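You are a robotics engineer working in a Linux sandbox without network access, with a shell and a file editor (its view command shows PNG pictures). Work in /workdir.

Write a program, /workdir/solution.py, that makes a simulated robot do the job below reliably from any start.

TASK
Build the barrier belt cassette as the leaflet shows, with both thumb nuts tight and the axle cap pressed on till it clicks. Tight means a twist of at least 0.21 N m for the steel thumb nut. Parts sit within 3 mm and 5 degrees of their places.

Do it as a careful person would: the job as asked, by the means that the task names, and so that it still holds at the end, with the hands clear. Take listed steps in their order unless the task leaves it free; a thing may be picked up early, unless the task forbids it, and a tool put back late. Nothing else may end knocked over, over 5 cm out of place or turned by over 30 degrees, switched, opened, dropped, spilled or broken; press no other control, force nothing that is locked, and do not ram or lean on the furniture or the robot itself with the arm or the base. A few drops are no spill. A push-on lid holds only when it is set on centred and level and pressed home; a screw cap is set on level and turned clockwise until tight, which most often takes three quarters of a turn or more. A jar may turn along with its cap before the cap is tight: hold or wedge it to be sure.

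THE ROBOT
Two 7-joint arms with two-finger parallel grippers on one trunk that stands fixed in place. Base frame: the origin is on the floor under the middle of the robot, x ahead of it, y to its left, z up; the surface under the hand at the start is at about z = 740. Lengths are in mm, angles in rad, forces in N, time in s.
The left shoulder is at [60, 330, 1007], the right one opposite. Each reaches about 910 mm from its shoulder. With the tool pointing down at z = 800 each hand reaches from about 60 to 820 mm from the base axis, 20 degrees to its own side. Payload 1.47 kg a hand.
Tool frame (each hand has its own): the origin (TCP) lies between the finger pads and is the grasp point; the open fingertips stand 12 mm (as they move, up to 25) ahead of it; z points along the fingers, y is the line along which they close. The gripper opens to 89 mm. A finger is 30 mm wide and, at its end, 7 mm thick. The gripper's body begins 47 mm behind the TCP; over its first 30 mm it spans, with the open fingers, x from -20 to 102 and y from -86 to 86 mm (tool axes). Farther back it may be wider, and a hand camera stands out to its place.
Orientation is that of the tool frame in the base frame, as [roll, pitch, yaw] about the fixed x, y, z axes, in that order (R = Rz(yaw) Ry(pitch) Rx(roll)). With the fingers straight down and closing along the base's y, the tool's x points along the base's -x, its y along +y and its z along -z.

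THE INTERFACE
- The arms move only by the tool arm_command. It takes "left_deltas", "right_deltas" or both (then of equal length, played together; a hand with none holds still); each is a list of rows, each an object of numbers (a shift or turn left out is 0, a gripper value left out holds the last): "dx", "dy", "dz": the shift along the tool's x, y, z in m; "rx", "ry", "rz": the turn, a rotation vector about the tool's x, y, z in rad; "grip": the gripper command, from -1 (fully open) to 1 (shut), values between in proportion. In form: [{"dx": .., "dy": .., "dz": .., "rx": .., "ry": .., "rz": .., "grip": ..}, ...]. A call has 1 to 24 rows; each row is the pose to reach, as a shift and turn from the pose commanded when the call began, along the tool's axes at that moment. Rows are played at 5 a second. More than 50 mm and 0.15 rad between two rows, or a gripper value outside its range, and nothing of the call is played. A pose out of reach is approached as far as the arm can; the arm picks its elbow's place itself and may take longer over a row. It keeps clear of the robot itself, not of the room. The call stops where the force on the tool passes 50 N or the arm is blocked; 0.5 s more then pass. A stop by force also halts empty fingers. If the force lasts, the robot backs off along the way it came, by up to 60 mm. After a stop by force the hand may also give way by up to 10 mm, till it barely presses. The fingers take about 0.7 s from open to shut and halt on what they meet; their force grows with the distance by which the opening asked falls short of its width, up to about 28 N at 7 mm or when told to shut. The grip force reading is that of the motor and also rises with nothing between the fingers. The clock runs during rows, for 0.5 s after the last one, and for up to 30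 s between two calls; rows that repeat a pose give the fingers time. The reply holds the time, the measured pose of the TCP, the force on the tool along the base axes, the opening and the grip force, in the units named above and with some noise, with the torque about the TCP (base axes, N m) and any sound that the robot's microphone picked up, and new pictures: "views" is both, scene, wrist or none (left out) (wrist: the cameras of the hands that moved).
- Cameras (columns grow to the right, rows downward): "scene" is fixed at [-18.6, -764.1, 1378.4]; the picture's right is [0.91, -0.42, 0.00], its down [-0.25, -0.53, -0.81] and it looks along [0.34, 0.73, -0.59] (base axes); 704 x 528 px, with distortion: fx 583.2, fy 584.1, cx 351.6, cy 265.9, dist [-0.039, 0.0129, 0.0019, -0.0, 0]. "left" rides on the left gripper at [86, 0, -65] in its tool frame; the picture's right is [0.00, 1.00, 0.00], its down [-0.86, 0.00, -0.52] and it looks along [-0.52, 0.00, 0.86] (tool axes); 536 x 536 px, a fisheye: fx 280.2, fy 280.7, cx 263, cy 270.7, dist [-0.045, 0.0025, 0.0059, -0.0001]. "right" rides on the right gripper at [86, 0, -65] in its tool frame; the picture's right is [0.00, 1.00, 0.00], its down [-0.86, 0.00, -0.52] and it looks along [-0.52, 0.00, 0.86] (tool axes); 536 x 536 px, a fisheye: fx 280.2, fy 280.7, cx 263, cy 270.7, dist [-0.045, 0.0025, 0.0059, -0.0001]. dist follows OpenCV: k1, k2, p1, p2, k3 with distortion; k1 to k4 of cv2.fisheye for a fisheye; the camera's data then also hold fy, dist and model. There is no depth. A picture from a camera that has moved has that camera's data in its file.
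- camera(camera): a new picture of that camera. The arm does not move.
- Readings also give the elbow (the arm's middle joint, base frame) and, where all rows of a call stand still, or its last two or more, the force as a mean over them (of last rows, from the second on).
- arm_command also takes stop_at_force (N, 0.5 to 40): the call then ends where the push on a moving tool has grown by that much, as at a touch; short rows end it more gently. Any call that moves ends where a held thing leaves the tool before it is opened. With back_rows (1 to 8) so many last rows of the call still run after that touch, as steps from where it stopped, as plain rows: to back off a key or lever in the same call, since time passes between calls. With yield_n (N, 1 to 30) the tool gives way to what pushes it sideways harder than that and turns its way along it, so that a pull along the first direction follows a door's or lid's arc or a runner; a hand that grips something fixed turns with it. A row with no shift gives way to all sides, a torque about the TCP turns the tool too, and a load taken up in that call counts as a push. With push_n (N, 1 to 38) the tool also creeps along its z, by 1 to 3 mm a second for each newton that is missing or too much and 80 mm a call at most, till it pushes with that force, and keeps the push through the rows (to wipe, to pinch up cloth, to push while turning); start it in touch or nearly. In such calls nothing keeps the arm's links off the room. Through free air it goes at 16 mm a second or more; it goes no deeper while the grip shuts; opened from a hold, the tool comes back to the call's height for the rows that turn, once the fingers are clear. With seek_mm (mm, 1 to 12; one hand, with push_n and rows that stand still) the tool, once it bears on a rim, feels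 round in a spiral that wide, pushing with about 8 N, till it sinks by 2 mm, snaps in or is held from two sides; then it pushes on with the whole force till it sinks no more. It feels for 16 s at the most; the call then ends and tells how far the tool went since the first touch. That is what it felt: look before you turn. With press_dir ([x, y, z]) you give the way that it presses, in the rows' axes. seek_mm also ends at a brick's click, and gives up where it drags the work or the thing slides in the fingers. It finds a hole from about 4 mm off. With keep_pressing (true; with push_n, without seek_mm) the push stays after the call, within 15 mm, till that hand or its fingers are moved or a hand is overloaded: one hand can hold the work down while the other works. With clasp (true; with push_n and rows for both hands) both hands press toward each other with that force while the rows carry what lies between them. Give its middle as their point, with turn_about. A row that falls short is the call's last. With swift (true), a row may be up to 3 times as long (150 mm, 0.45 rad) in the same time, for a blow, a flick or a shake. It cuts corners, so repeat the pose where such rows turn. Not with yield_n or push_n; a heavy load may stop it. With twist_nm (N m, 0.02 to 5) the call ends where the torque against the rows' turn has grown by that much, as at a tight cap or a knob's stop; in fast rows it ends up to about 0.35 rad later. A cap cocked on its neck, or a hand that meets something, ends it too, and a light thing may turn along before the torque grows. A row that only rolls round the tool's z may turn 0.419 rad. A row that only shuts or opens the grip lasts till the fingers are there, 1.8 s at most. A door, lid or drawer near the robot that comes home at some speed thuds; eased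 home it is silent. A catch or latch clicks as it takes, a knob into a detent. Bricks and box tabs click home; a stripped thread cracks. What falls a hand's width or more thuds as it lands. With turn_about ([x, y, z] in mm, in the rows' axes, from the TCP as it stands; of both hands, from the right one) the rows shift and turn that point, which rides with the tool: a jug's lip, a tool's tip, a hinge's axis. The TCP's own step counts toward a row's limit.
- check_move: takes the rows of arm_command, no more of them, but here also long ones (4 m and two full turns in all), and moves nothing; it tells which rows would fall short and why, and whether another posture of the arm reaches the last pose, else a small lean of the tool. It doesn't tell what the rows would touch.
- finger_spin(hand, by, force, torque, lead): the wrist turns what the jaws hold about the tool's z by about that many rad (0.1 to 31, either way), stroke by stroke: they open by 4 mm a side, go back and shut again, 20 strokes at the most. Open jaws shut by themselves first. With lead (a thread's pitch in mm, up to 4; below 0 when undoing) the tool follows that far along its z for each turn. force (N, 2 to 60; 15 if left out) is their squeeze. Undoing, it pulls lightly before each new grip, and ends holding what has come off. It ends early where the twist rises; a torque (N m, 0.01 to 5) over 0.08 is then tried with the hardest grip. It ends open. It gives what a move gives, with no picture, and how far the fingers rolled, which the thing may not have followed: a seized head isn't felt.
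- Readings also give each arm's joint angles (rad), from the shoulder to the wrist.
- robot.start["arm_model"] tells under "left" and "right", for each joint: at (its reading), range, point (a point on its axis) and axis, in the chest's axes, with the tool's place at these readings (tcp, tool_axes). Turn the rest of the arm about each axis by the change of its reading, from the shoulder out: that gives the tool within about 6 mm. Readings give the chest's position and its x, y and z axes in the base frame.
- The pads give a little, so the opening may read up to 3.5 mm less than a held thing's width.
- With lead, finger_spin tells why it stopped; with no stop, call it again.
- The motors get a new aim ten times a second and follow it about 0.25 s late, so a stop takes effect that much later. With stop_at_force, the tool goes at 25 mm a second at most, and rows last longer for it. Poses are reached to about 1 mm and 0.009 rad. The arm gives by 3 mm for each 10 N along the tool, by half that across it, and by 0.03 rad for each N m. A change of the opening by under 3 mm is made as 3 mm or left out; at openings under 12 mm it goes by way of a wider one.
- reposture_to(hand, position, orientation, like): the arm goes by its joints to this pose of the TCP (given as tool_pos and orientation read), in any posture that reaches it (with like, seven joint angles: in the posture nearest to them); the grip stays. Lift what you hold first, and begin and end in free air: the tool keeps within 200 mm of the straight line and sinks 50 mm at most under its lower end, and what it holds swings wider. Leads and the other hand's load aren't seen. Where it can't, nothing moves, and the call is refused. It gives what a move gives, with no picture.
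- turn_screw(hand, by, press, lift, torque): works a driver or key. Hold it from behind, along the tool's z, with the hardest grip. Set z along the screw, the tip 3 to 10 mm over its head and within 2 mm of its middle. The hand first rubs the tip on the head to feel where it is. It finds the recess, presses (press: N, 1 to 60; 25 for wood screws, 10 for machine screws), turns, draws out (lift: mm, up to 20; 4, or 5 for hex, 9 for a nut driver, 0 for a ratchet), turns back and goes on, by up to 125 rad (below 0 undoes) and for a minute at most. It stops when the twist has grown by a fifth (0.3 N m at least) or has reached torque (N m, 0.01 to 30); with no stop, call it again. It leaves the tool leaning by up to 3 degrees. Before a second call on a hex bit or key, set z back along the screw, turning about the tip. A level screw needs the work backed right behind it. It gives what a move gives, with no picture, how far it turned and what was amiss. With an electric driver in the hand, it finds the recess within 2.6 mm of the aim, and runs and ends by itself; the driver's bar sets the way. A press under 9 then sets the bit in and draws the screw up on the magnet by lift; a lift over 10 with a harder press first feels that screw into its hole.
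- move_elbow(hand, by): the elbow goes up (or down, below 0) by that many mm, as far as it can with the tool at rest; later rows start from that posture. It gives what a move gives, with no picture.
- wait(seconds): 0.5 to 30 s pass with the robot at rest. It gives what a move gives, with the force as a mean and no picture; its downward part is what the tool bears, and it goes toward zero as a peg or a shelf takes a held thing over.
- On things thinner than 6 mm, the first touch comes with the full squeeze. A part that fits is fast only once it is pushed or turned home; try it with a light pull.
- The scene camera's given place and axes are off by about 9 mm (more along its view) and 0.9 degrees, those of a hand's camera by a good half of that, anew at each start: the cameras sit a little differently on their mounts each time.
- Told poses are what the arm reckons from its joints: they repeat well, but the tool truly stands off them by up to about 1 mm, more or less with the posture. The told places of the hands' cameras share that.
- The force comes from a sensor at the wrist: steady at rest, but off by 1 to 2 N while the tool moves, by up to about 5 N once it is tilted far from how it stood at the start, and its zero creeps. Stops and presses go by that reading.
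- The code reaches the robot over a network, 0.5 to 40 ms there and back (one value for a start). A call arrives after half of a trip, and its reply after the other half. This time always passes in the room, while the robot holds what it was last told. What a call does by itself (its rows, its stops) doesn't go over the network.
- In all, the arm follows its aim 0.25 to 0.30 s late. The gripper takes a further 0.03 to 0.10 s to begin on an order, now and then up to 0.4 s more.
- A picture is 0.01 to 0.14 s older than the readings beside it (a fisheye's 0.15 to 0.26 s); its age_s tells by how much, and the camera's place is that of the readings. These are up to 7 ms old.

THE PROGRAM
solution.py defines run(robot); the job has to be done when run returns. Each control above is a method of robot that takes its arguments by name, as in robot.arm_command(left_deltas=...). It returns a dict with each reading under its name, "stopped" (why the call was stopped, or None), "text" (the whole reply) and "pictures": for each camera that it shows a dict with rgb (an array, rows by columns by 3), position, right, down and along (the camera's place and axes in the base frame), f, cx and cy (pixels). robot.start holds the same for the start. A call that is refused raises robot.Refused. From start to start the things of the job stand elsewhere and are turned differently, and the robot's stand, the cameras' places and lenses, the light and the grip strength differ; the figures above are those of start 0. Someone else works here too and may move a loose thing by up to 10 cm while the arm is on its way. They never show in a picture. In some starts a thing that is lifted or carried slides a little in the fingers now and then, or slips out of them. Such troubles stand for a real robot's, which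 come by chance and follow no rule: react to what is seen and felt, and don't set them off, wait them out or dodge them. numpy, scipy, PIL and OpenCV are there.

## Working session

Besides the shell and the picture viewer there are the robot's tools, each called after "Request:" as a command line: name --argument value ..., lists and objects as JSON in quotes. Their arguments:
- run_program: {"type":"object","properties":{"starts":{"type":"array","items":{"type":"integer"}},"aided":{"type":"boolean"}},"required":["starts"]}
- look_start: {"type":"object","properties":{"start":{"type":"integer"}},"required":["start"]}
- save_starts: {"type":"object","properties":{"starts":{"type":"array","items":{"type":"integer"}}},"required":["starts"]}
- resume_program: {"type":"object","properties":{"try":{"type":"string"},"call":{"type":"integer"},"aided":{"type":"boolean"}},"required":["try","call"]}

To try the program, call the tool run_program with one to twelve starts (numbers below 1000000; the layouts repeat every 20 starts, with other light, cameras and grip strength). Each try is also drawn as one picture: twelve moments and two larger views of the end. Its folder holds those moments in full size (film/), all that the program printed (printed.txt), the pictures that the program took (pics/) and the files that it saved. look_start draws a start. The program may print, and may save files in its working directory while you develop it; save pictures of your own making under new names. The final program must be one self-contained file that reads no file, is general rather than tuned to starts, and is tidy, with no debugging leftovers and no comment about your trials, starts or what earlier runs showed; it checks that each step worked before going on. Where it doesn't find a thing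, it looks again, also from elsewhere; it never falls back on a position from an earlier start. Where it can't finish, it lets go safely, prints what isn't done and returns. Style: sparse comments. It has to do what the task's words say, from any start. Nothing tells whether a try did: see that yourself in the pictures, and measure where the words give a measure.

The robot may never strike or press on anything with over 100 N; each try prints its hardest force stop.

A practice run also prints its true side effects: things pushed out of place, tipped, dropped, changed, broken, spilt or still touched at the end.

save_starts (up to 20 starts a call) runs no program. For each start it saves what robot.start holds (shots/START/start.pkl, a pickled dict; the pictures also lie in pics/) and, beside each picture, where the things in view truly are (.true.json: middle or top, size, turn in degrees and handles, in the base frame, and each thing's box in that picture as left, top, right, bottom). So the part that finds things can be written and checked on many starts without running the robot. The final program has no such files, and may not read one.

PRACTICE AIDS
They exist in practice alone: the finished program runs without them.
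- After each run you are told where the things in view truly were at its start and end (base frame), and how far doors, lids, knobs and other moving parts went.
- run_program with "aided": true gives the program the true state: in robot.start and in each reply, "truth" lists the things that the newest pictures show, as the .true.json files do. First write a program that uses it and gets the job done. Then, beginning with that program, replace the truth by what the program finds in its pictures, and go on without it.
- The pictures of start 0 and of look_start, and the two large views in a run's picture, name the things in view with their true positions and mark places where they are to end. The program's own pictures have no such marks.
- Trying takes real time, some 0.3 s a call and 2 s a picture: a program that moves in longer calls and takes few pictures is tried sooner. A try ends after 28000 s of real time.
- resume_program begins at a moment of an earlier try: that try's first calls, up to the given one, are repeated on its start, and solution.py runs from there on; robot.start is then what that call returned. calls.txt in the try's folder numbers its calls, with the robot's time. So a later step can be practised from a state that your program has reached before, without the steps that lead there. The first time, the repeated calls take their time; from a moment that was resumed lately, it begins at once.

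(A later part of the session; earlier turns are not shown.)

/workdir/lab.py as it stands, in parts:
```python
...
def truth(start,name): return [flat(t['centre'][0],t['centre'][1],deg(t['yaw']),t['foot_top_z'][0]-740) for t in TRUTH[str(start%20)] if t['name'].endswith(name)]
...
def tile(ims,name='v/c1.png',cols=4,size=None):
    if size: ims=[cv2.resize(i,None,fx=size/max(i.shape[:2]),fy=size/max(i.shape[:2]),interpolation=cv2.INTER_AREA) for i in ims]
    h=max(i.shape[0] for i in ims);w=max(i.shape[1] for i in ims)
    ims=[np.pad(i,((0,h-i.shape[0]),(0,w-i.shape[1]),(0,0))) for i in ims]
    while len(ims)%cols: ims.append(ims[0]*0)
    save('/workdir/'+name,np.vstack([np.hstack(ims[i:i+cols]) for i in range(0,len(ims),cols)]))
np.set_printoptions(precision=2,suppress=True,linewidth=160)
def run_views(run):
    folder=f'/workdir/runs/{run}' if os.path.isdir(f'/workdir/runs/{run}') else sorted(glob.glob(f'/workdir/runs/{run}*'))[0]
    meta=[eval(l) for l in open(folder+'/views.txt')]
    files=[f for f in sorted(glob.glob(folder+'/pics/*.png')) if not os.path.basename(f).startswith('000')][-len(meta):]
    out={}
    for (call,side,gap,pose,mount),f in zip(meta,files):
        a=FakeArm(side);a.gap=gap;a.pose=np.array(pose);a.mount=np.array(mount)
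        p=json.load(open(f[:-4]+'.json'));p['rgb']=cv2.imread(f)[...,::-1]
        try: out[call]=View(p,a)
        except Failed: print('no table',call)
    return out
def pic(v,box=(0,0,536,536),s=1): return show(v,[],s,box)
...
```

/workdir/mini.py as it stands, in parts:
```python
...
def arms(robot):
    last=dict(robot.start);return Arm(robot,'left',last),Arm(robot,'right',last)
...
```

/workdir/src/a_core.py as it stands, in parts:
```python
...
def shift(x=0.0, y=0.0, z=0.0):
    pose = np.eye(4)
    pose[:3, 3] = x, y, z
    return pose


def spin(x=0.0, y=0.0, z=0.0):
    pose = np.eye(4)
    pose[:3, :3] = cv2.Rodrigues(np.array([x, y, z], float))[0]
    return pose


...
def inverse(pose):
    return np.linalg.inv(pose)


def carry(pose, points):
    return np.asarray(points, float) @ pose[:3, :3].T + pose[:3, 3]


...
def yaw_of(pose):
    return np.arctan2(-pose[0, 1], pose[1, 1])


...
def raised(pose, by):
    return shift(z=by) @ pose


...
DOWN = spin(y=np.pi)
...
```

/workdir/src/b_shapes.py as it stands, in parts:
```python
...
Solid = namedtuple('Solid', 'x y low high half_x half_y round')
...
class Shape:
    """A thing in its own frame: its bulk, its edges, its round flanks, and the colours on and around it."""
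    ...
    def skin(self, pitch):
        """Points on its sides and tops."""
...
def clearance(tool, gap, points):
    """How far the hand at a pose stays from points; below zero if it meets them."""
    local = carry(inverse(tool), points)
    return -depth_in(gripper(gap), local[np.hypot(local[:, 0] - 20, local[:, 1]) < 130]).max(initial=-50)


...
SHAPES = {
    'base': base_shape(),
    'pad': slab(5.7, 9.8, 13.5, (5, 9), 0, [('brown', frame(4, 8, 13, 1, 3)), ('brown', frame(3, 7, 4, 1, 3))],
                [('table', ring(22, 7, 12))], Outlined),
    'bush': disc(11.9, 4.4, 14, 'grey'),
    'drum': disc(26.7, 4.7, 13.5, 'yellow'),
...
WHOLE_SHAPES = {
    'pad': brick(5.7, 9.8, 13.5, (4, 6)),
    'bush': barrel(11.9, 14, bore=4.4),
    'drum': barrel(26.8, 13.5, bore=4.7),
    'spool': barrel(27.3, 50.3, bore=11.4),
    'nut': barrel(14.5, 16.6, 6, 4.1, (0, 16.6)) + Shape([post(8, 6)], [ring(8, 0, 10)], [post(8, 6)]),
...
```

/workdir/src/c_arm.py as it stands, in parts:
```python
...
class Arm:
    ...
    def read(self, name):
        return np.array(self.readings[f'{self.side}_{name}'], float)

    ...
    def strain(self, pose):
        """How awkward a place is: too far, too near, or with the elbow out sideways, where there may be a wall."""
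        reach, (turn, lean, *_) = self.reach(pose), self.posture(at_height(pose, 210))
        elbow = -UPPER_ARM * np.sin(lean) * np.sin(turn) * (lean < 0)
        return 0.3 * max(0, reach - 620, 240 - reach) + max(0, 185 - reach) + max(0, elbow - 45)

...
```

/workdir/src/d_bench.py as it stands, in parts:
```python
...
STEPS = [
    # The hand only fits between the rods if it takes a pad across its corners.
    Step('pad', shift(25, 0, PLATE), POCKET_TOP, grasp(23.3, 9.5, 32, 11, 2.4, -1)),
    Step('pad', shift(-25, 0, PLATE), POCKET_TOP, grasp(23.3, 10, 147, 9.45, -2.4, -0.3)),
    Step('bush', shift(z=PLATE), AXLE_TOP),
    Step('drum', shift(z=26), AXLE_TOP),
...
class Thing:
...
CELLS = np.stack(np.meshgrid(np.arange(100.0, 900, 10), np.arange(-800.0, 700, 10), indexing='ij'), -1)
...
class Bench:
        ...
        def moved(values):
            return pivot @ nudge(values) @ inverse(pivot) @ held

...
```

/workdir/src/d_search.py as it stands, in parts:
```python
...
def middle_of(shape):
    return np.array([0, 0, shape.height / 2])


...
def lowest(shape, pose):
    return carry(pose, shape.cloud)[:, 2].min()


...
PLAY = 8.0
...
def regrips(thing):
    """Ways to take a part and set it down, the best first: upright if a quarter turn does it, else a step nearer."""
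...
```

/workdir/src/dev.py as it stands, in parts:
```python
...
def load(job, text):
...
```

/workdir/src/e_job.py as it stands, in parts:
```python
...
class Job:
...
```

View /workdir/runs/022_start3/film.png

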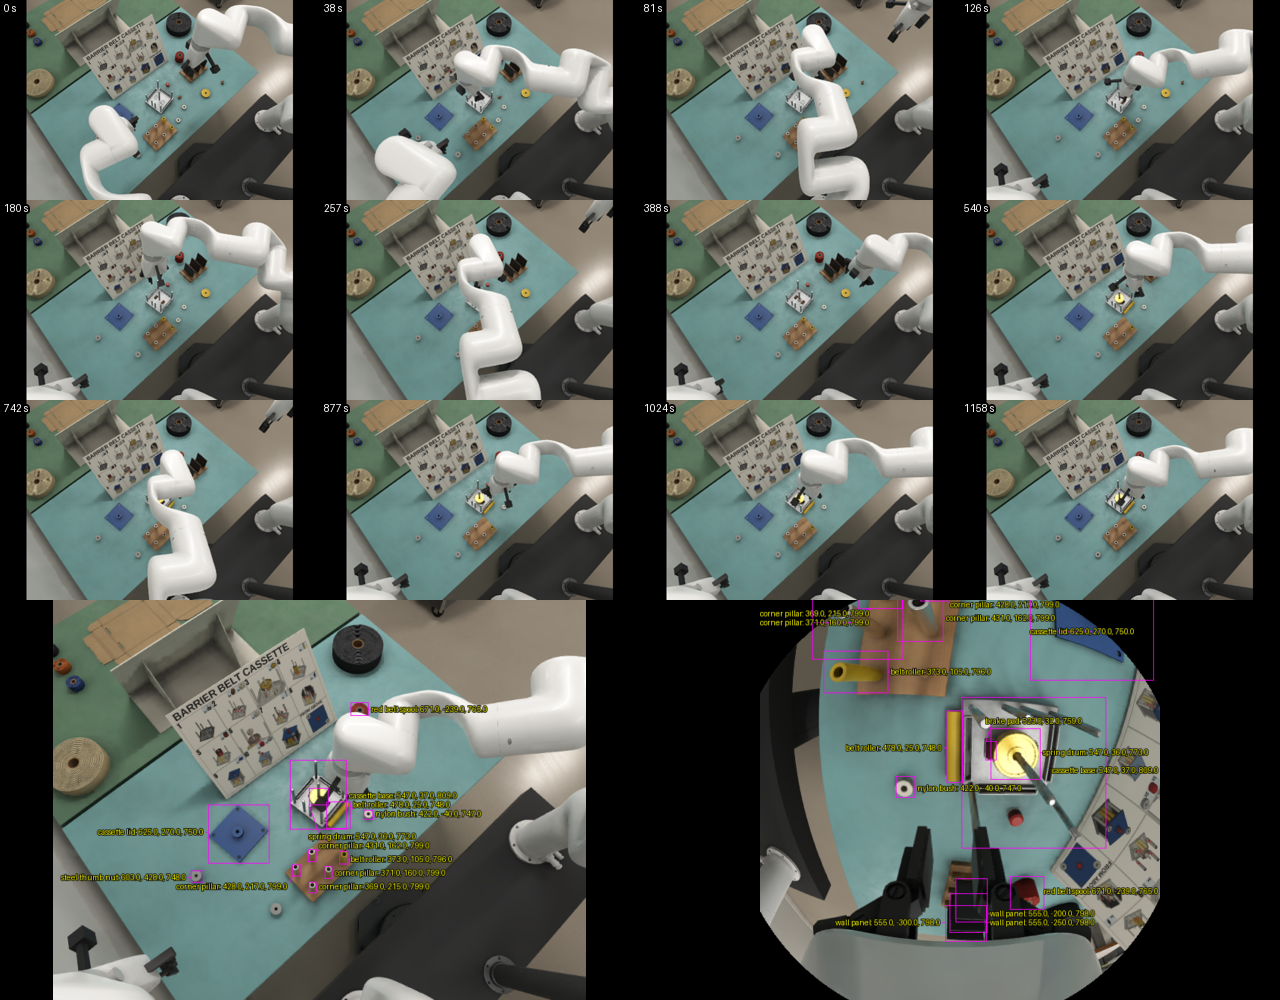

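```bash
cd /workdir && for s in 14 20 21; do echo "== $s"; grep -n "TROUBLE\|trouble\|found\|regrip\|back off\|set down\|    > [a-z]\|^\[[0-9]*\] [0-9]\|Stuck\|touched" runs/022_start$s/log.txt | cut -d: -f2- | cut -c1-170 | awk -F'[][]' '$2>250 || /Stuck/' | head -42; done
```

```text
== 14
[261] 6 spool [0. 0.] right (325.9 -416.4 0.0 @45.0) 441.90
[287] 7 bush [0. 0.] right (553.8 -295.1 0.0 @120.0) 489.20
[312] 8 pillar [49. 49.] left (389.7 170.1 12.0 @45.0) 530.60
[338] 9 pillar [-49. -49.] left (383.0 115.6 12.0 @30.0) 575.40
[363] 10 pillar [ 49. -49.] left (330.7 177.3 12.0 @45.0) 619.60
[388] 11 pillar [-49.  49.] left (323.8 122.8 12.0 @45.0) 664.40
[413] 12 panel [-52.3   0. ] right (536.2 -454.9 12.0 @-169.7) 709.30
[440] 13 panel [ 0.  52.3] right (525.9 -403.3 12.0 @-165.5) 752.60
[468] 14 panel [52.3  0. ] right (517.9 -356.5 12.0 @-169.9) 797.70
[479]     > arm_command stopped in row 4 (right hand): the held thing left the tool
[479]   TROUBLE it did not come up (516.6 -356.0 138.0 @-169.9) 0.00 [ 0.2 -0.8 -0.4]
[498]   found panel [ 518.63 -356.44   58.  ] up [-0. -0.  1.] 0.75 [ 0.79  1.    1.    1.    4.    1.   12.05]
[498] 14 panel [52.3  0. ] right (518.6 -356.4 12.0 @-169.9) 836.50
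[523] 15 lid [0. 0.] left (525.0 143.3 0.0 @100.5) 885.00
[548]   TROUBLE it is not in its place (323.5 -76.8 203.2 @97.1) 37.20 [-1.2  0.2 -0.2]
[582]   found lid [335.87 -98.07  99.59] up [ 0.01 -1.   -0.  ] 0.30 [ 0.32  0.9   1.    0.93  4.    1.   39.58]
[597]   found lid [ 326.86 -108.16   88.97] up [ 0.17 -0.99 -0.  ] 0.21 [ 0.19  0.92  1.    1.    4.    1.   28.96]
[627]   found lid [316.45 -45.41  61.92] up [-0.24  0.88 -0.4 ] 0.31 [0.42 0.97 1.   0.97 2.   0.   3.66]
[641]   found lid [296.24   3.33 147.92] up [ 0.01 -0.52  0.85] 0.21 [  0.29   0.51   1.     1.     4.     0.   107.01]
[669]   found lid [287.38 -76.7   81.59] up [-1. -0. -0.] 0.27 [ 0.25  0.94  1.    1.    4.    1.   21.58]
[699]   found lid [ 324.23 -103.65   80.67] up [-0.15 -0.99 -0.  ] 0.25 [ 0.23  0.92  1.    0.98  4.    1.   20.66]
[714]   found lid [350.58 139.09  10.  ] up [ 0. -0. -1.] 0.28 [ 0.87  0.    1.    1.    4.    1.   -2.5 ]
[730]   found lid [ 697.78 -342.47   60.01] up [0.97 0.23 0.  ] 0.24 [0.31 0.37 1.   1.   4.   1.   3.58]
[744]   found lid [ 526.35 -392.07   22.  ] up [ 0. -0. -1.] 0.26 [0.8  0.   1.   1.   4.   1.   6.58]
[774]   found lid [361.12 138.69  10.  ] up [-0. -0. -1.] 0.19 [0.54 0.   1.   1.   4.   1.   2.91]
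[804]   found lid [284.63 -78.3   74.21] up [-0.92 -0.03 -0.4 ] 0.49 [ 0.73  0.92  1.    0.87  4.    0.   19.14]
[819]   found lid [399.51 172.83  72.01] up [-1.  0.  0.] 0.13 [ 0.29  0.    1.    1.    3.    1.   12.13]
[835]   found lid [ 693.6  -344.22   71.67] up [ 0.97 -0.01  0.26] 0.19 [0.27 0.48 1.   1.   4.   0.   2.76]
[835]   regrip left -157.56 (281.5 -84.0 96.9 @61.4) tilt 15.00 width 35.08 rest [-0.03 -0.92 -0.4 ] room -3.06
[835] 15 lid None left (293.8 -78.0 78.2 @-92.6) 1403.40
[840]   TROUBLE the way to it is blocked (281.5 -83.6 158.0 @61.6) 43.10 [-1.7 -0.2  0.6]
[859]   found lid [281.99 -87.3   82.21] up [-0.97 -0.23 -0.01] 0.26 [ 0.3   0.89  1.    0.98  4.    0.   14.58]
[889]   found lid [314.88 -45.19  79.09] up [-0.3   0.95 -0.  ] 0.22 [ 0.19  0.89  1.    1.    4.    1.   19.08]
[917]   found lid [288.16 -75.65  90.49] up [-1.    0.01  0.  ] 0.47 [ 0.47  0.93  1.    1.    4.    1.   30.48]
[932]   found lid [361.39 137.68  10.  ] up [-0.  0.  1.] 0.11 [0.22 0.   1.   1.   4.   1.   5.7 ]
[962]   found lid [349.8  -57.76  94.36] up [-0.82 -0.57  0.  ] 0.23 [ 0.21  0.74  1.    0.98  4.    1.   34.35]
[978]   found lid [ 702.54 -337.47   69.35] up [1.   0.01 0.04] 0.25 [0.4  0.4  1.   1.   4.   0.   0.49]
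[992]   found lid [ 527.62 -392.02   22.  ] up [ 0. -0. -1.] 0.23 [0.68 0.   1.   1.   4.   1.   6.  ]
[1023]   found lid [352.07 140.74  10.  ] up [ 0. -0. -1.] 0.26 [0.79 0.   1.   1.   4.   1.   3.07]
[1038]   found lid [354.62 138.29  10.  ] up [ 0. -0. -1.] 0.29 [ 0.9   0.    1.    1.    4.    1.   -2.78]
[1054]   found lid [ 710.72 -304.74   75.26] up [0.98 0.17 0.11] 0.25 [ 0.49  0.29  1.    1.    3.    0.   -0.4 ]
[1068]   found lid [ 529.45 -392.58   22.  ] up [-0. -0. -1.] 0.24 [ 0.71  0.    1.    1.    4.    1.   10.35]
== 20
[266]   found spool [270.34 -37.64  25.15] up [ 0. -0.  1.] 0.78 [ 0.82  0.8   1.    1.    4.    1.   -2.44]
[266] 6 spool [0. 0.] left (270.3 -37.6 0.0 @2.5) 435.50
[290] 7 bush [0. 0.] left (516.3 62.5 0.0 @60.0) 488.40
[298]   TROUBLE it is no longer there (516.1 62.4 52.8 @60.1) 33.60 [ 0.3  0.3 -0.1]
[333]   found bush [551.09  18.28   7.  ] up [-0. -0.  1.] 0.86 [ 0.91  0.89  1.    1.    4.    1.   -1.06]
[333] 7 bush [0. 0.] left (551.1 18.3 0.0 @19.5) 553.40
[345]     > arm_command heard: thud stopped in row 5 (left hand): the held thing left the tool
[345]   trouble it did not get to the cassette (483.3 55.7 192.1 @52.4) 0.00 [-0.18 -0.24 -0.  ]
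[345]   TROUBLE it did not get to the cassette (483.3 55.7 192.1 @52.4) 0.00 [0.3 0.  0. ]
[364]   found bush [514.97  99.94  11.5 ] up [-0.96  0.28  0.  ] 0.66 [ 0.69  1.    1.    1.    4.    1.   -0.3 ]
[364]   regrip right 43.62 (509.5 101.5 31.8 @-16.0) tilt -0.00 width 23.79 rest [-1.  0.  0.] room 24.13
[364] 7 bush None right (521.7 98.0 11.5 @164.0) 601.90
[376]   set down -8.67 (438.3 -113.2 11.5 @-76.0) (441.3 -125.1 31.4 @104.0)
[382]   touched 0.10 [ 0.39 -0.32 -0.6 ]
[402]   found bush [ 440.28 -119.82   11.5 ] up [-0.22  0.98  0.  ] 0.67 [ 0.69  0.97  1.    1.    4.    1.   -1.  ]
[402]   regrip right 44.58 (439.5 -116.1 31.8 @102.5) tilt -0.00 width 23.79 rest [-1.  0.  0.] room 30.88
[402] 7 bush None right (441.8 -126.7 11.5 @102.5) 690.90
[412]   set down -1.08 (441.5 -126.8 11.5 @102.5) (439.2 -116.6 31.5 @102.5)
[417]   touched -0.00 [ 0.57 -0.7  -1.1 ]
[437]   found bush [ 440.13 -119.48   11.5 ] up [ 0.25 -0.97  0.  ] 0.64 [ 0.67  0.99  1.    1.    4.    1.   -0.18]
[437]   regrip right 44.58 (439.2 -115.8 31.8 @104.3) tilt -0.00 width 23.79 rest [1. 0. 0.] room 31.55
[437] 7 bush None right (438.4 -112.7 11.5 @104.3) 766.30
[447]   set down -1.08 (438.3 -113.2 11.5 @104.3) (438.9 -115.5 31.7 @104.3)
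[452]   touched -0.00 [ 0.47 -0.6  -1.  ]
[472]   found bush [ 439.92 -119.24   11.5 ] up [-0.22  0.97  0.  ] 0.66 [ 0.69  0.98  1.    1.    4.    1.   -0.78]
[472]   regrip right 44.58 (439.1 -115.5 31.8 @102.9) tilt -0.00 width 23.79 rest [-1.  0.  0.] room 31.52
[472] 7 bush None right (441.5 -126.1 11.5 @102.9) 842.60
[482]   set down -1.10 (441.6 -126.8 11.5 @102.9) (439.1 -116.1 31.6 @102.9)
[487]   touched 0.20 [ 0.05 -1.12 -1.1 ]
[507]   found bush [ 439.75 -119.39   11.5 ] up [-0.22  0.98  0.  ] 0.69 [ 0.72  1.    1.    1.    4.    1.   -0.65]
[507]   regrip right 44.58 (438.9 -115.7 31.8 @102.8) tilt -0.00 width 23.79 rest [ 1. -0.  0.] room 31.36
[507] 7 bush None right (441.3 -126.2 11.5 @-77.2) 918.70
[517]   set down -1.10 (441.6 -126.8 11.5 @-77.2) (439.0 -115.4 31.8 @102.8)
[522]   touched -0.10 [ 0.18 -0.78 -1.5 ]
[542]   found bush [ 440.09 -119.41   11.5 ] up [-0.21  0.98  0.  ] 0.69 [ 0.72  0.99  1.    1.    4.    1.   -0.21]
[542]   regrip right 44.58 (439.3 -115.7 31.8 @102.1) tilt -0.00 width 23.79 rest [-1. -0.  0.] room 31.25
[542] 7 bush None right (441.6 -126.3 11.5 @102.1) 995.00
[552]   set down -1.09 (441.5 -126.8 11.5 @102.1) (439.3 -116.7 32.2 @102.1)
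[557]   touched -0.10 [ 0.21 -0.98 -1.  ]
[577]   found bush [ 440.02 -119.81   11.5 ] up [ 0.21 -0.98  0.  ] 0.65 [ 0.68  0.99  1.    1.    4.    1.   -0.34]
[577]   regrip right 44.58 (439.2 -116.1 31.8 @101.9) tilt -0.00 width 23.79 rest [1. 0. 0.] room 30.79
[577] 7 bush None right (438.6 -113.0 11.5 @101.9) 1071.20
== 21
[270] 7 bush [0. 0.] right (239.1 -336.9 0.0 @120.0) 469.30
[296] 8 pillar [49. 49.] left (329.3 265.5 12.0 @60.0) 513.70
[322] 9 pillar [-49. -49.] left (270.4 280.4 12.0 @165.0) 562.50
[347] 10 pillar [ 49. -49.] left (314.7 212.5 12.0 @165.0) 603.80
[372] 11 pillar [-49.  49.] right (256.7 227.2 12.0 @-0.0) 643.90
[379]     > arm_command right hand out of reach, approached as far as the arm can: row 3 (row 3: the arm would meet the other arm; short by 10.0 mm and 0.0 rad)
[379]   TROUBLE the way to it is blocked (256.9 227.3 192.6 @0.1) 26.00 [-0.3  0.1 -0.4]
[383]   back off the hand caught on something (256.8 226.6 232.9 @0.1) 26.00
[391]     > arm_command right hand out of reach, approached as far as the arm can: row 2 (row 2: the arm would meet the other arm; short by 3.0 mm and 0.087 rad)
[394]     > arm_command right hand out of reach, approached as far as the arm can: row 1 (row 1: the arm would meet the other arm; short by 3.0 mm and 0.122 rad)
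[397]     > arm_command right hand out of reach, approached as far as the arm can: row 1 (row 1: the arm would meet the other arm; short by 3.0 mm and 0.122 rad)
[403]     > arm_command right hand out of reach, approached as far as the arm can: row 1 (row 1: the arm would meet the other arm; short by 8.0 mm and 0.122 rad)
[404]     > arm_command right hand out of reach, approached as far as the arm can: row 1 (row 1: the arm would meet the other arm; short by 6.0 mm and 0.035 rad)
[407]     > arm_command right hand out of reach, approached as far as the arm can: row 1 (row 1: the arm would meet the other arm; short by 4.0 mm and 0.105 rad)
[410]     > arm_command right hand out of reach, approached as far as the arm can: row 1 (row 1: the arm would meet the other arm; short by 3.0 mm and 0.122 rad)
[413]     > arm_command right hand out of reach, approached as far as the arm can: row 1 (row 1: the arm would meet the other arm; short by 3.0 mm and 0.122 rad)
[415]   found pillar [170.32 387.63  26.28] up [-0.02  0.91  0.41] 0.74 [0.84 0.93 1.   1.   4.   0.   3.47]
[415]   regrip left 60.93 (171.0 352.0 37.1 @91.1) tilt -45.00 width 15.38 rest [-0.  0. -1.] room 24.97
[415] 11 pillar None left (171.2 345.1 7.0 @97.6) 685.00
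[421]     > arm_command left hand out of reach, approached as far as the arm can: row 5 (row 5: the arm would meet the robot's body; short by 0.0 mm and 0.07 rad)
[421]   TROUBLE the way to it is blocked (171.3 351.8 260.1 @91.3) 24.30 [-0.4 -0.4  0.4]
[425]   back off the hand caught on something (170.8 362.2 298.2 @91.3) 24.30
[427]     > arm_command left hand out of reach, approached as far as the arm can: row 8 (row 8: the arm would meet the robot's body; short by 3.0 mm and 0.0 rad)
[432]     > arm_command right hand out of reach, approached as far as the arm can: row 4 (row 4: the arm would meet the other arm; short by 4.0 mm and 0.017 rad)
[433]     > arm_command right hand out of reach, approached as far as the arm can: row 1 (row 1: the arm would meet the other arm; short by 8.0 mm and 0.035 rad)
[436]     > arm_command right hand out of reach, approached as far as the arm can: row 1 (row 1: the arm would meet the other arm; short by 5.0 mm and 0.122 rad)
[439]     > arm_command right hand out of reach, approached as far as the arm can: row 1 (row 1: the arm would meet the other arm; short by 3.0 mm and 0.122 rad)
[442]     > arm_command right hand out of reach, approached as far as the arm can: row 1 (row 1: the arm would meet the other arm; short by 2.0 mm and 0.122 rad)
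[459]   found pillar [256.14 227.44  58.75] up [ 0. -0.  1.] 0.47 [ 0.84  0.27  1.    1.    4.    1.   11.11]
[482]     > arm_command right hand out of reach, approached as far as the arm can: row 2 (row 2: the arm would meet the other arm; short by 4.0 mm and 0.105 rad)
[485]     > arm_command right hand out of reach, approached as far as the arm can: row 1 (row 1: the arm would meet the other arm; short by 3.0 mm and 0.122 rad)
[488]     > arm_command right hand out of reach, approached as far as the arm can: row 1 (row 1: the arm would meet the other arm; short by 3.0 mm and 0.122 rad)
[490]   found pillar [282.58 235.38  57.  ] up [-0.44 -0.14  0.89] 0.78 [0.87 0.78 1.   1.   4.   0.   8.17]
[490]   regrip right 95.11 (286.4 236.6 80.1 @-162.3) tilt -0.00 width 15.38 rest [ 0. -0.  1.] room 25.29
[490] 11 pillar None right (303.2 242.0 15.5 @32.6) 788.50
[499]   TROUBLE the grip missed (286.0 236.3 80.1 @-162.3) 0.00 [-0.2  0.2 -0.2]
[518]   found pillar [256.33 227.46  58.75] up [ 0. -0.  1.] 0.43 [ 0.76  0.25  1.    1.    4.    1.   11.51]
[541]     > arm_command right hand out of reach, approached as far as the arm can: row 2 (row 2: the arm would meet the other arm; short by 4.0 mm and 0.105 rad)
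[544]     > arm_command right hand out of reach, approached as far as the arm can: row 1 (row 1: the arm would meet the other arm; short by 3.0 mm and 0.122 rad)
[547]     > arm_command right hand out of reach, approached as far as the arm can: row 1 (row 1: the arm would meet the other arm; short by 3.0 mm and 0.122 rad)
[549]   found pillar [284.59 235.89  56.64] up [-0.46 -0.14  0.88] 0.77 [0.86 0.79 1.   1.   4.   0.   6.49]
[549]   regrip right 94.58 (288.5 237.1 79.7 @-162.6) tilt -0.00 width 15.38 rest [ 0. -0.  1.] room 24.69
```

```bash
cd /workdir && ./lg 022_start14 200 | awk -F'[][]' '$2>=523 && $2<=568' | cut -c1-190; cat t31.py
```

```text
[523]   base (324.0 -76.2 0.6 @-171.4) 0.60 (323.8 -76.0 0.4 @-171.3) 0.63
[523]   seated (0.1 -1.1 0.1 @0.0) 0.64 1.00
[523]   room 50.00
[523] 15 lid [0. 0.] left (525.0 143.3 0.0 @100.5) 885.00
[529]   follow (525.2 143.1 0.1 @100.4) 1.00 1.00
[532]   follow (524.8 143.7 -0.1 @100.5) 0.87 1.00
[534]   gripped 31.90 [-2.1  0.3  0.1]
[539]   held [-0.4   0.31 -0.03 -0.    0.16 -1.57] [0.15]
[539]   base (323.8 -76.7 0.7 @-171.3) 0.55 (323.3 -76.4 0.4 @-171.2) 0.66
[543]   enter 0 0 True 130.77 [-1.9   2.18 -2.3 ] [-0.03 -0.22 -0.02]
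[544]   lowered 130.77 103.50 [-0.67  1.33 -0.6 ]
[548]   base? (323.3 -77.3 0.6 @-171.4) 0.41
[548]   seated (-0.1 0.3 -1.7 @1.5) 0.12 1.00
[548]   TROUBLE it is not in its place (323.5 -76.8 203.2 @97.1) 37.20 [-1.2  0.2 -0.2]
[567]   seated (0.0 0.0 0.0 @0.0) 0.00 0.00
from lab import *
def lay(kind,rot,x=400,y=0,z=0):
    sh=WHOLE_SHAPES[kind];p=shift(x,y)@rot@shift(*-middle_of(sh));return Thing(kind,raised(p,z-lowest(sh,p)))
for kind in WHOLE_SHAPES:
    for name,rot in (('up',np.eye(4)),('sideX',spin(z=.3)@spin(x=np.pi/2)),('sideY',spin(y=np.pi/2)),('down',DOWN),('lean',spin(y=.25)@spin(x=np.pi/2))):
        if name=='sideY' and kind not in('pad','panel') or name=='down' and kind not in ONE_WAY_UP or name=='lean' and kind not in ('panel','pad'): continue
        th=lay(kind,rot);t0=time.time();R=regrips(th)
        if not R: print(kind,name,'none');continue
        r=R[0];pl=r.rest@inverse(th.pose)@r.tool;tl=lambda t:np.degrees(np.arctan2(t[2,0],-t[2,2])).round()
        print(kind,name,len(R),'%.1f'%r.rating,'w %.1f'%r.width,'pick',tl(r.tool),'place',tl(pl),'restz %.2f'%r.rest[2,2],'hand low %.1f %.1f'%tuple(carry(t,hand_corners(r.width))[:,2].min() for t in (r.tool,pl)),'tip in part',carry(inverse(th.pose)@r.tool,(0,0,tip_reach(r.width))).round(),'%.1fs'%(time.time()-t0))
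```

```bash
cd /workdir && cat cases.py t27.py; ls runs/022_start14 runs/020* | head -40
```

```text
from lab import *
NAMES={'brake pad':'pad','nylon bush':'bush','spring drum':'drum','belt roller':'roller','red belt spool':'spool','corner pillar':'pillar','wall panel':'panel'}
def kind_of(n):
    for k in ('pad','bush','drum','roller','spool','pillar','panel','lid','nut','cap','base'):
        if k in n: return k
def load_cases(run):
    d=glob.glob('/workdir/runs/'+run)[0];cs=pickle.load(open(d+'/cases.pkl','rb'));tr=[eval(l) for l in open(d+'/truth.txt')]
    for c in cs:
        a,b=c['calls'];c['run']=run;T={}
        for call,ts in tr:
            if a<call<=b:
                for t in ts: T[(t['name'],tuple(np.round(np.array(t['centre'][:2])/8)))]=t
        c['truth']=list(T.values())
        mine=[t for t in c['truth'] if kind_of(t['name'])==c['kind'] and not any(k==c['kind'] and np.hypot(*(p[:2,3]-t['centre'][:2]))<10 and t['tilt']<5 for k,p in c['things'])]
        c['lost']=mine[-1] if mine else None
    return cs
RUNS=[os.path.basename(d) for d in sorted(glob.glob('/workdir/runs/020*'))]
if __name__=='__main__':
    print(set(t['name'] for c in load_cases(RUNS[0]) for t in c['truth']), load_cases(RUNS[0])[0]['truth'][0])
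    rows=[]
    for r in RUNS:
        for i,c in enumerate(load_cases(r)):
            t=c['lost'];loc=lambda p:carry(inverse(c['base']),[p[0],p[1],0])[:2].round()
            rows.append((c['kind'],r[9:],i,'from',loc(c['spot'][:2,3]),*(('to',loc(t['centre']),'d',round(np.hypot(*(c['spot'][:2,3]-t['centre'][:2]))),'z',np.array(t['foot_top_z'])-740,'tilt',t['tilt']) if t else ('?',))))
    for r in sorted(rows,key=lambda r:r[0]): print(*r)
import sys
from cases import *
def table_of(c):
    g=np.stack(np.meshgrid(np.arange(200,760,10),np.arange(-650,450,10)),-1).reshape(-1,2)
    cl=c['clutter'][c['clutter'][:,2]==0][:,:2]
    return cKDTree(g[cKDTree(cl).query(g)[0]>10])
def do(r):
    V=run_views(r);out=[];ims=[]
    for i,c in enumerate(load_cases(r)):
        if len(sys.argv)>2 and c['kind'] not in sys.argv[2]: continue
        vs=[v for k,v in V.items() if c['calls'][0]<k<=c['calls'][1]]
        cen=shift(*np.mean([v.eye[:2,3] for v in vs],0))
        others=[(SHAPES[k],p) for k,p in c['things']]+[(SHAPES['base'],c['base'])]+stands_under([Thing(k,p) for k in ('roller','pillar','panel') for p in truth(int(r[9:]),k)])
        t0=time.time();th=search(vs,c['kind'],cen,220,others,table_of(c));sh=WHOLE_SHAPES[c['kind']]
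        m=carry(th.pose,middle_of(sh));t=c['lost']
        print(c['kind'],r[9:],i,'merit %.2f'%th.merit,np.round(getattr(th,'info',0),2),m.round(),'low %.1f tilt %.0f'%(lowest(sh,th.pose),np.degrees(np.arccos(th.pose[2,2]))),('err',(m-t['centre']+(0,0,740)).round().tolist(),t['tilt']) if t else '','%.0fs'%(time.time()-t0),flush=True)
        v=vs[1];p=v.project(m[None])[0].astype(int).clip(60,475);im=show(v,[(sh,th.pose)],2,(p[0]-60,p[1]-60,p[0]+60,p[1]+60)).copy()
        cv2.putText(im,f"{r[9:]} {i} {c['kind']} {th.merit:.2f}",(5,20),0,.6,(255,255,255),2);cv2.imwrite(f"v/s_{c['kind']}_{r[9:]}.png",im)
from multiprocessing import Pool
with Pool(2) as p: p.map(do,RUNS if sys.argv[1]=='all' else ['020_start'+s for s in sys.argv[1].split(',')])
runs/020_start0:
calls.txt
cases.pkl
film
film.png
log.txt
pics
printed.txt
solution.py
texts.txt
trace.txt
truth.txt
views.txt

runs/020_start1:
calls.txt
cases.pkl
film
film.png
log.txt
pics
printed.txt
solution.py
texts.txt
trace.txt
truth.txt
views.txt

runs/020_start13:
calls.txt
cases.pkl
film
film.png
log.txt
pics
printed.txt
solution.py
texts.txt
trace.txt
truth.txt
```

```bash
cd /workdir && grep -h "lid" runs/022_start14/truth.txt | python3 -c "
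import sys
for l in sys.stdin:
    c,T=eval(l)
    if 525<c<570:
        for t in T:
            if 'lid' in t['name']: print(c,t['centre'],t['foot_top_z'],t['yaw'],t['tilt'])
"; sed -n '/^53[4-9] \|^54[0-8] /p' runs/022_start14/trace.txt | cut -c1-110; grep -h -A3 "15 lid" runs/022_start{2,9,17}/log.txt runs/021*/log.txt -A12 | grep held
cat > t32.py <<'E'
from lab import *
V=run_views('022_start14')
ks=[k for k in V if 530<k<570];print(ks)
tile([pic(V[k]) for k in ks[:6]],cols=3)
E
python3 t32.py
```

```text
534 left arm_command t906.0 [525.  143.8  32.1] gap 31.9 F [-2.1  0.3  0.1] T [-0.03 -0.17 -0.02] [ 0.28  0.41
535 left arm_command t907.3 [524.8 143.9  61.7] gap 31.9 F [-1.7  0.4 -1.2] T [-0.05 -0.25 -0.02] [ 0.27  0.35
536 left arm_command t908.9 [524.6 143.5 197.1] gap 31.9 F [-1.   0.2 -1.4] T [-0.02 -0.15 -0.02] [ 0.25  0.13
537 left arm_command t911.3 [309.6  18.  196.7] gap 31.9 F [-1.3  0.  -0.9] T [ 0.02 -0.19 -0.02] [ 0.49 -0.21
538 left arm_command t912.0 [310.   17.9 196.9] gap 31.9 F [-1.2  0.3 -0.9] T [-0.03 -0.18 -0.02] [ 0.49 -0.21
539 left camera t912.0 [310.   17.9 196.9] gap 31.9 F [-1.2  0.3 -0.9] T [-0.03 -0.18 -0.02] [ 0.49 -0.21  0.3
540 left arm_command t913.8 [323.4 -77.4 182.4] gap 31.7 F [-1.4  0.5 -0.9] T [-0.07 -0.2  -0.02] [ 0.54  0.11
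541 left arm_command t914.8 [323.4 -76.4 179.1] gap 31.7 F [-1.3  0.  -0.7] T [ 0.01 -0.19 -0.02] [ 0.54  0.11
542 left arm_command t915.7 [323.4 -76.6 179.4] gap 31.7 F [-1.2 -0.2 -0.7] T [ 0.04 -0.19 -0.02] [ 0.54  0.11
543 left arm_command t918.9 [323.5 -76.7 163.2] gap 31.7 F [-2.4  1.6  2.3] T [-0.03 -0.22 -0.02] [ 0.55  0.14
544 left arm_command t920.0 [323.5 -76.7 163.2] gap 31.7 F [-1.4  0.5  0.6] T [-0.05 -0.23 -0.01] [ 0.54  0.14
545 left arm_command t921.1 [323.5 -76.7 163.2] gap 37.2 F [-1.3  0.3  0.2] T [-0.03 -0.21 -0.01] [ 0.54  0.14
546 left arm_command t923.5 [323.5 -76.8 203.5] gap 37.2 F [-1.2  0.2 -0.2] T [-0.01 -0.2  -0.03] [ 0.54  0.09
547 left arm_command t924.2 [323.5 -76.8 203.2] gap 37.2 F [-1.2  0.2 -0.2] T [-0.02 -0.19 -0.03] [ 0.54  0.09
548 left camera t924.2 [323.5 -76.8 203.2] gap 37.2 F [-1.2  0.2 -0.2] T [-0.02 -0.19 -0.03] [ 0.54  0.09  0.4
[512]   held [ 0.76  0.   -0.02 -0.06 -0.18  0.58] [0.76]
[494]   held [-0.08  0.03 -0.16 -0.2  -0.32 -0.44] [0.8]
[494]   held [ 1.1   0.45  0.15 -0.24  0.72 -2.46] [0.52]
[500]   held [-0.12  0.58 -0.03  0.02 -0.11 -0.1 ] [0.84]
[483]   held [-0.19 -1.1  -0.11  0.13 -0.23  0.11] [0.81]
[463]   held [ 1.02  0.26  0.05 -0.18 -0.16  0.22] [0.81]
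[532, 539, 548, 550, 558, 561, 564, 567]
```

View /workdir/v/c1.png

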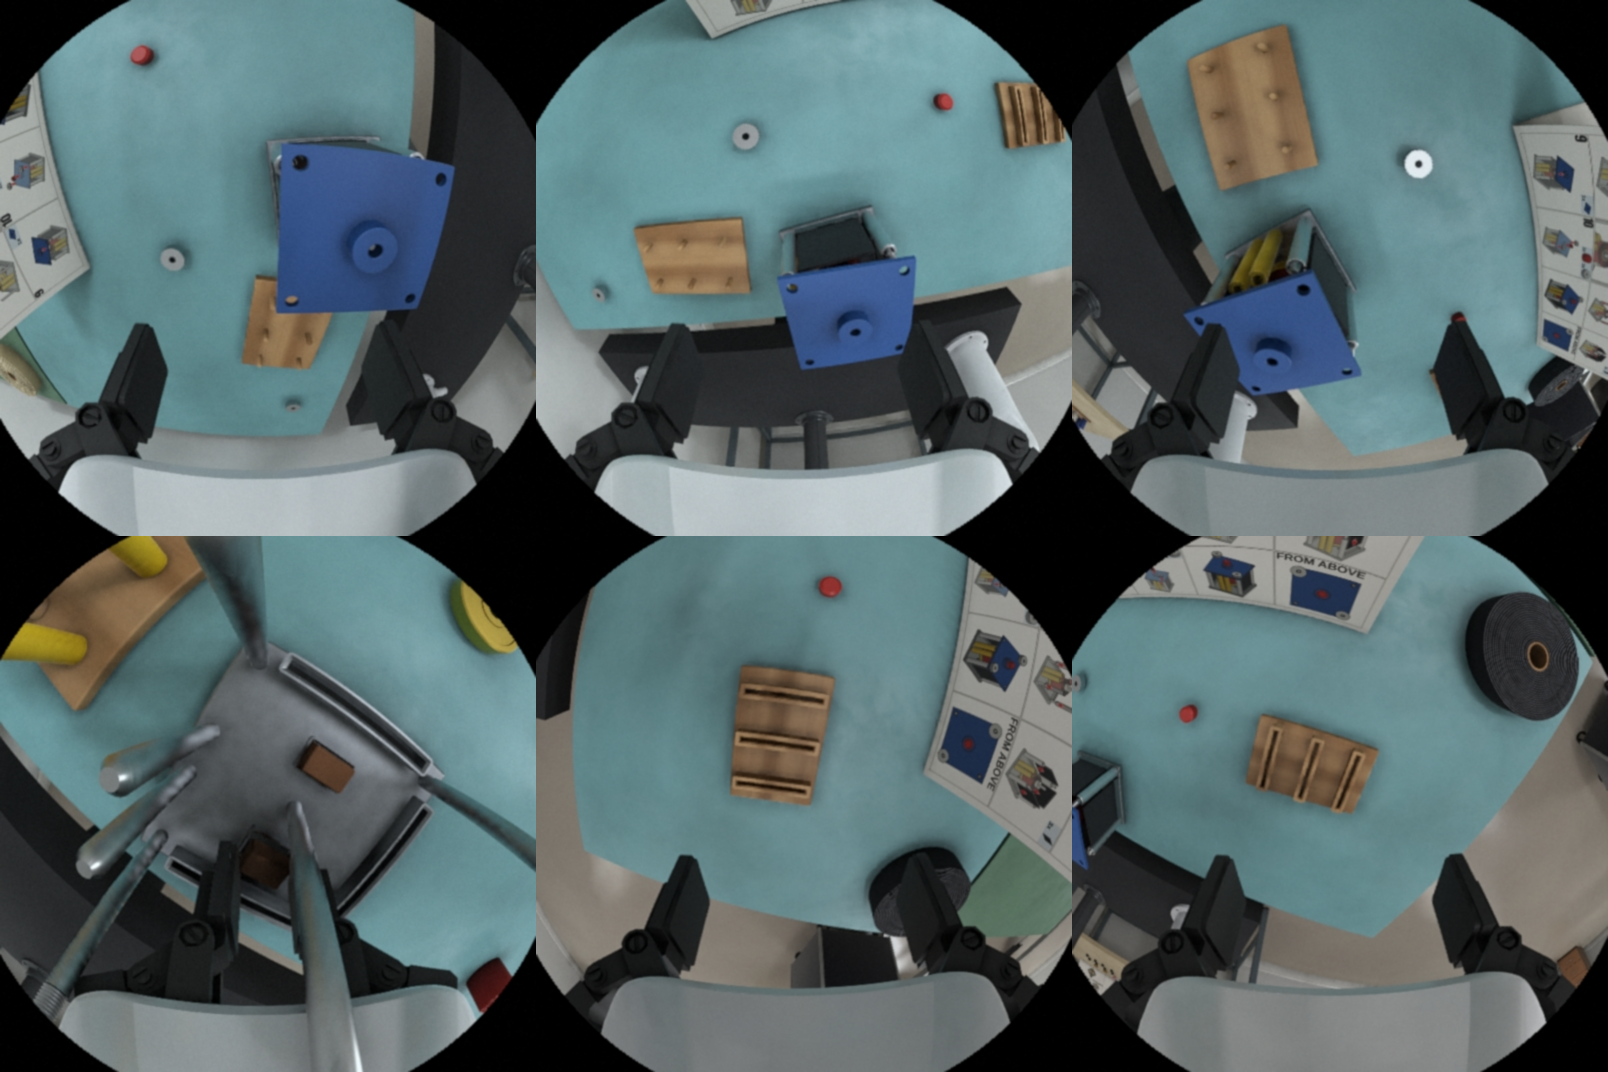

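```bash
cd /workdir && sed -i "s|files=\[f for f in sorted(glob.glob(folder+'/pics/\*.png')) if not os.path.basename(f).startswith('000')\]|files=[f for f in sorted(glob.glob(folder+'/pics/*.png'),key=lambda f:int(os.path.basename(f).split('_')[0])) if not os.path.basename(f).startswith('000')]|" lab.py && sed -i "s/^def run_views(run):/def run_views(run,lo=0,hi=9999):/; s/        a=FakeArm(side);a.gap=gap;a.pose=np.array(pose)/        if not lo<=call<=hi: continue\n&/" lab.py && cat > t32.py <<'E'
from lab import *
V=run_views('022_start14',530,550)
tile([pic(V[k]) for k in (532,539,548)],cols=3)
E
python3 t32.py; python3 - <<'E'
for l in open('/workdir/runs/022_start14/truth.txt'):
    c,T=eval(l)
    if 525<c<570: print(c,[(t['centre'],t['foot_top_z'],t['yaw'],t['tilt']) for t in T if 'lid' in t['name']], len(T))
E
```

```text
529 [] 16
532 [] 16
539 [] 16
548 [] 16
550 [] 16
558 [] 16
561 [] 16
564 [] 16
567 [] 16
```

View /workdir/v/c1.png

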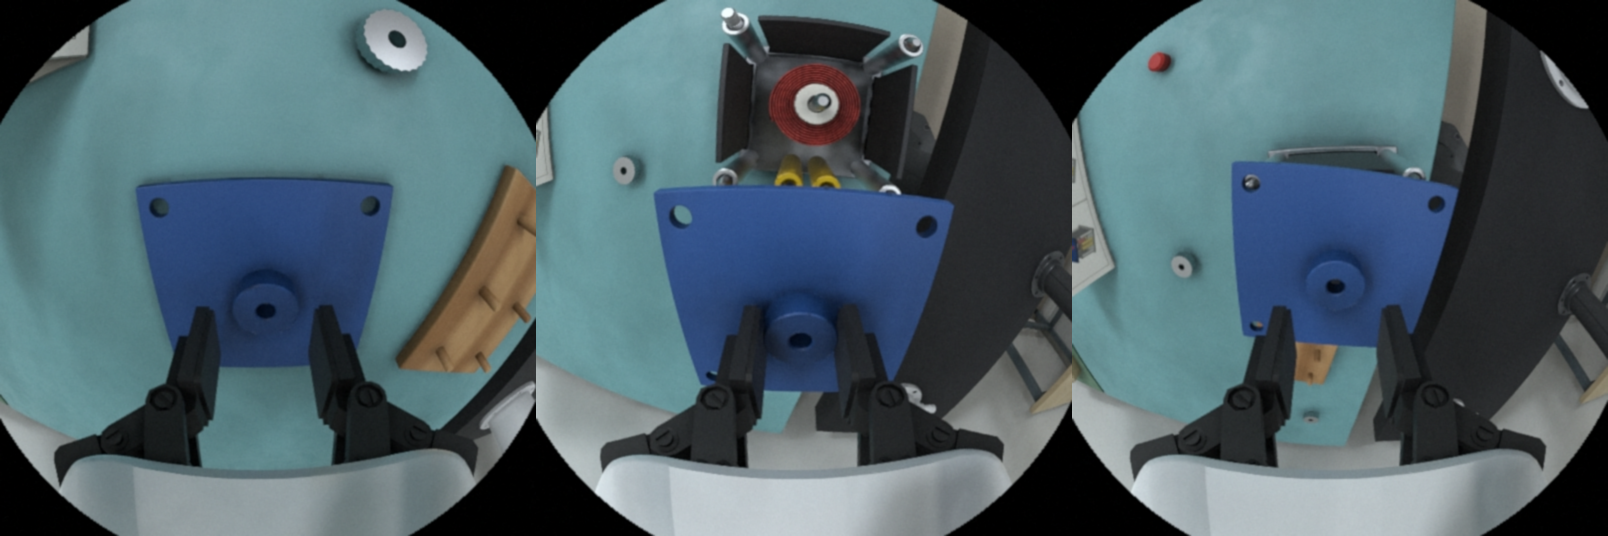

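```bash
cd /workdir && python3 - <<'E'
import glob,re,collections
D=collections.defaultdict(list)
for f in sorted(glob.glob('runs/02[12]*/log.txt')):
    kind=None
    for l in open(f):
        m=re.match(r'\[\d+\] \d+ (\w+) ',l)
        if m: kind=m[1]
        m=re.match(r'\[(\d+)\]   held \[(.*)\] \[(.*)\]',l)
        if m:
            D[kind].append((float(m[3]),f[5:-8],m[1],m[2]))
for k,v in D.items():
    v.sort();print(k,len(v),'median',v[len(v)//2][0],[x[0] for x in v[:9]])
    for x in v[:4]:
        if x[0]<0.6: print('     ',x)
E
cat > lab2.py <<'E'
from lab import *
import glob
exec(open('/workdir/src/e_job.py').read())
def log(*items):
    print(' '.join('(%.1f %.1f %.1f @%.1f)'%(*i[:3,3],np.degrees(yaw_of(i))) if isinstance(i,np.ndarray) and i.shape==(4,4) else '%.2f'%i if isinstance(i,float) else str(i) for i in items))
class R:
    start={f'{s}_{n}':v for s in ('left','right') for n,v in (('tool_pos',[400,0,1000]),('orientation',[3.14,0,0]),('finger_gap',88))}
def job_at(run,done):
    s=pickle.load(open(glob.glob(f'/workdir/runs/{run}/state{done:02d}.pkl')[0],'rb'));job=Job(R);b=job.bench
    for a,m in zip(job.arms,s['mounts']): a.mount,a.aside=m
    job.busy,b.base,b.clutter=job.arms[s['busy']],s['base'],s['clutter'].astype(float)
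    b.table,b.stands=s['table'],[(Shape([Solid(*x) for x in sh],[]),p) for sh,p in s['stands']]
    b.things=[Thing(*t) for t in s['things']];b.todo=[STEPS[i] for i in s['left']]
    for i,step in enumerate(STEPS):
        if i not in s['left']: b.built+=SHAPES[step.kind].moved(step.seat)
    return job
def lay(kind,rot,x=400,y=0,z=0):
    sh=WHOLE_SHAPES[kind];p=shift(x,y)@rot@shift(*-middle_of(sh));return Thing(kind,raised(p,z-lowest(sh,p)))
tl=lambda t:np.degrees(np.arctan2(t[2,0],-t[2,2])).round()
E
sed -i 's/^exec(open(.\/workdir\/src\/e_job.py.).read())/import lab;exec(open("\/workdir\/src\/e_job.py").read(),lab.__dict__);from lab import */' lab2.py; echo "lab.log=log" >> lab2.py
cat > t33.py <<'E'
from lab2 import *
th=lay('bush',spin(z=.2)@spin(x=np.pi/2),440,-120)
for r in regrips(th)[:12]:
    print(round(r.rating,1),tl(r.tool),tl(r.rest@inverse(th.pose)@r.tool),r.width,r.rest[2,2].round(2),clearance(r.tool,r.width+PLAY,carry(th.pose,WHOLE_SHAPES['bush'].skin(4))))
job=job_at('022_start21',11)
for a in job.arms:
    print(a.side,a.strain(shift(256,227,200)@DOWN),a.strain(shift(563,0,200)@DOWN))
print(CELLS[job.bench.table][:,1].max())
E
python3 t33.py
```

```text
pad 34 median 1.0 [0.46, 0.55, 0.83, 0.83, 0.86, 0.86, 0.89, 0.9, 0.9]
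      (0.46, '021_start9', '157', '-0.67  0.16 -0.    0.   -0.01 -0.07')
      (0.55, '021_start9', '99', ' 0.47  0.56  0.   -0.    0.   -0.06')
bush 27 median 0.75 [0.54, 0.54, 0.57, 0.64, 0.64, 0.65, 0.68, 0.68, 0.68]
      (0.54, '022_start4', '128', '-3.63  0.03 -0.04  0.   -0.03  0.  ')
      (0.54, '022_start4', '301', '-0.84 -0.15  0.   -0.    0.03 -0.  ')
      (0.57, '022_start3', '214', '-1.85  0.09 -0.01  0.01  0.04 -0.  ')
drum 15 median 0.79 [0.52, 0.61, 0.74, 0.74, 0.75, 0.75, 0.76, 0.79, 0.82]
      (0.52, '022_start20', '174', '-0.48 -0.1  -0.07 -0.   -0.5  -0.  ')
roller 28 median 0.78 [0.54, 0.57, 0.63, 0.63, 0.67, 0.67, 0.68, 0.7, 0.71]
      (0.54, '021_start14', '207', ' 0.12 -0.04 -0.   -0.12  0.01  0.  ')
      (0.57, '022_start21', '234', ' 0.7   0.36  0.   -0.1   0.02 -0.  ')
spool 16 median 0.75 [0.33, 0.33, 0.62, 0.66, 0.66, 0.71, 0.73, 0.74, 0.75]
      (0.33, '021_start17', '279', ' 0.76 -0.18  0.01 -0.    0.03 -0.  ')
      (0.33, '021_start17', '291', ' 0.77  0.05  0.01 -0.03  0.03  0.  ')
pillar 47 median 0.74 [0.23, 0.24, 0.31, 0.39, 0.47, 0.53, 0.57, 0.59, 0.64]
      (0.23, '022_start4', '404', '-0.92 -0.03 -0.01  0.03  0.03 -0.  ')
      (0.24, '021_start20', '318', '-1.74  0.26 -0.02  0.    0.04  0.  ')
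      (0.31, '021_start20', '330', '-0.24 -0.09 -0.01  0.01  0.04  0.  ')
      (0.39, '021_start20', '342', ' 0.05  0.31 -0.01 -0.03  0.03 -0.  ')
panel 30 median 0.76 [0.53, 0.6, 0.64, 0.67, 0.71, 0.71, 0.72, 0.72, 0.72]
      (0.53, '022_start14', '455', ' 0.43 -0.04 -0.49 -0.09  0.04 -0.06')
lid 7 median 0.8 [0.15, 0.52, 0.76, 0.8, 0.81, 0.81, 0.84]
      (0.15, '022_start14', '539', '-0.4   0.31 -0.03 -0.    0.16 -1.57')
      (0.52, '022_start17', '494', ' 1.1   0.45  0.15 -0.24  0.72 -2.46')
nut 12 median 1.0 [0.94, 0.97, 0.97, 0.97, 1.0, 1.0, 1.0, 1.0, 1.0]
cap 6 median 0.46 [0.33, 0.42, 0.45, 0.46, 0.5, 0.58]
      (0.33, '021_start12', '578', '-1.54  0.1  -0.01 -0.   -0.    0.  ')
      (0.42, '022_start9', '574', ' 0.01  0.02  0.02 -0.    0.   -0.  ')
      (0.45, '021_start18', '560', '-1.05 -0.64  0.    0.    0.01  0.  ')
      (0.46, '022_start17', '572', ' 0.74  0.08  0.01  0.   -0.04 -0.  ')
79.2 -30.0 60.0 23.791307766807222 1.0 4.087545584441443
79.2 -30.0 60.0 23.79130776680728 -1.0 4.087545584441415
78.7 -30.0 60.0 23.79130776680728 -1.0 4.087545584441415
78.7 -30.0 60.0 23.791307766807222 1.0 4.087545584441443
77.5 -30.0 60.0 23.791307766807222 1.0 4.0875455844415
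77.5 -30.0 60.0 23.79130776680728 -1.0 4.087545584441415
76.8 -30.0 60.0 23.79130776680728 -1.0 4.087545584441415
76.8 -30.0 60.0 23.791307766807222 1.0 4.087545584441386
76.5 60.0 -30.0 23.791307766807222 -1.0 4.087545584441386
76.5 60.0 -30.0 23.79130776680728 1.0 4.087545584441415
75.7 60.0 -30.0 23.791307766807222 -1.0 4.087545584441386
75.7 60.0 -30.0 23.79130776680728 1.0 4.087545584441415
right 0.0 0.0
left 72.06104882706617 0.0
600.0
```

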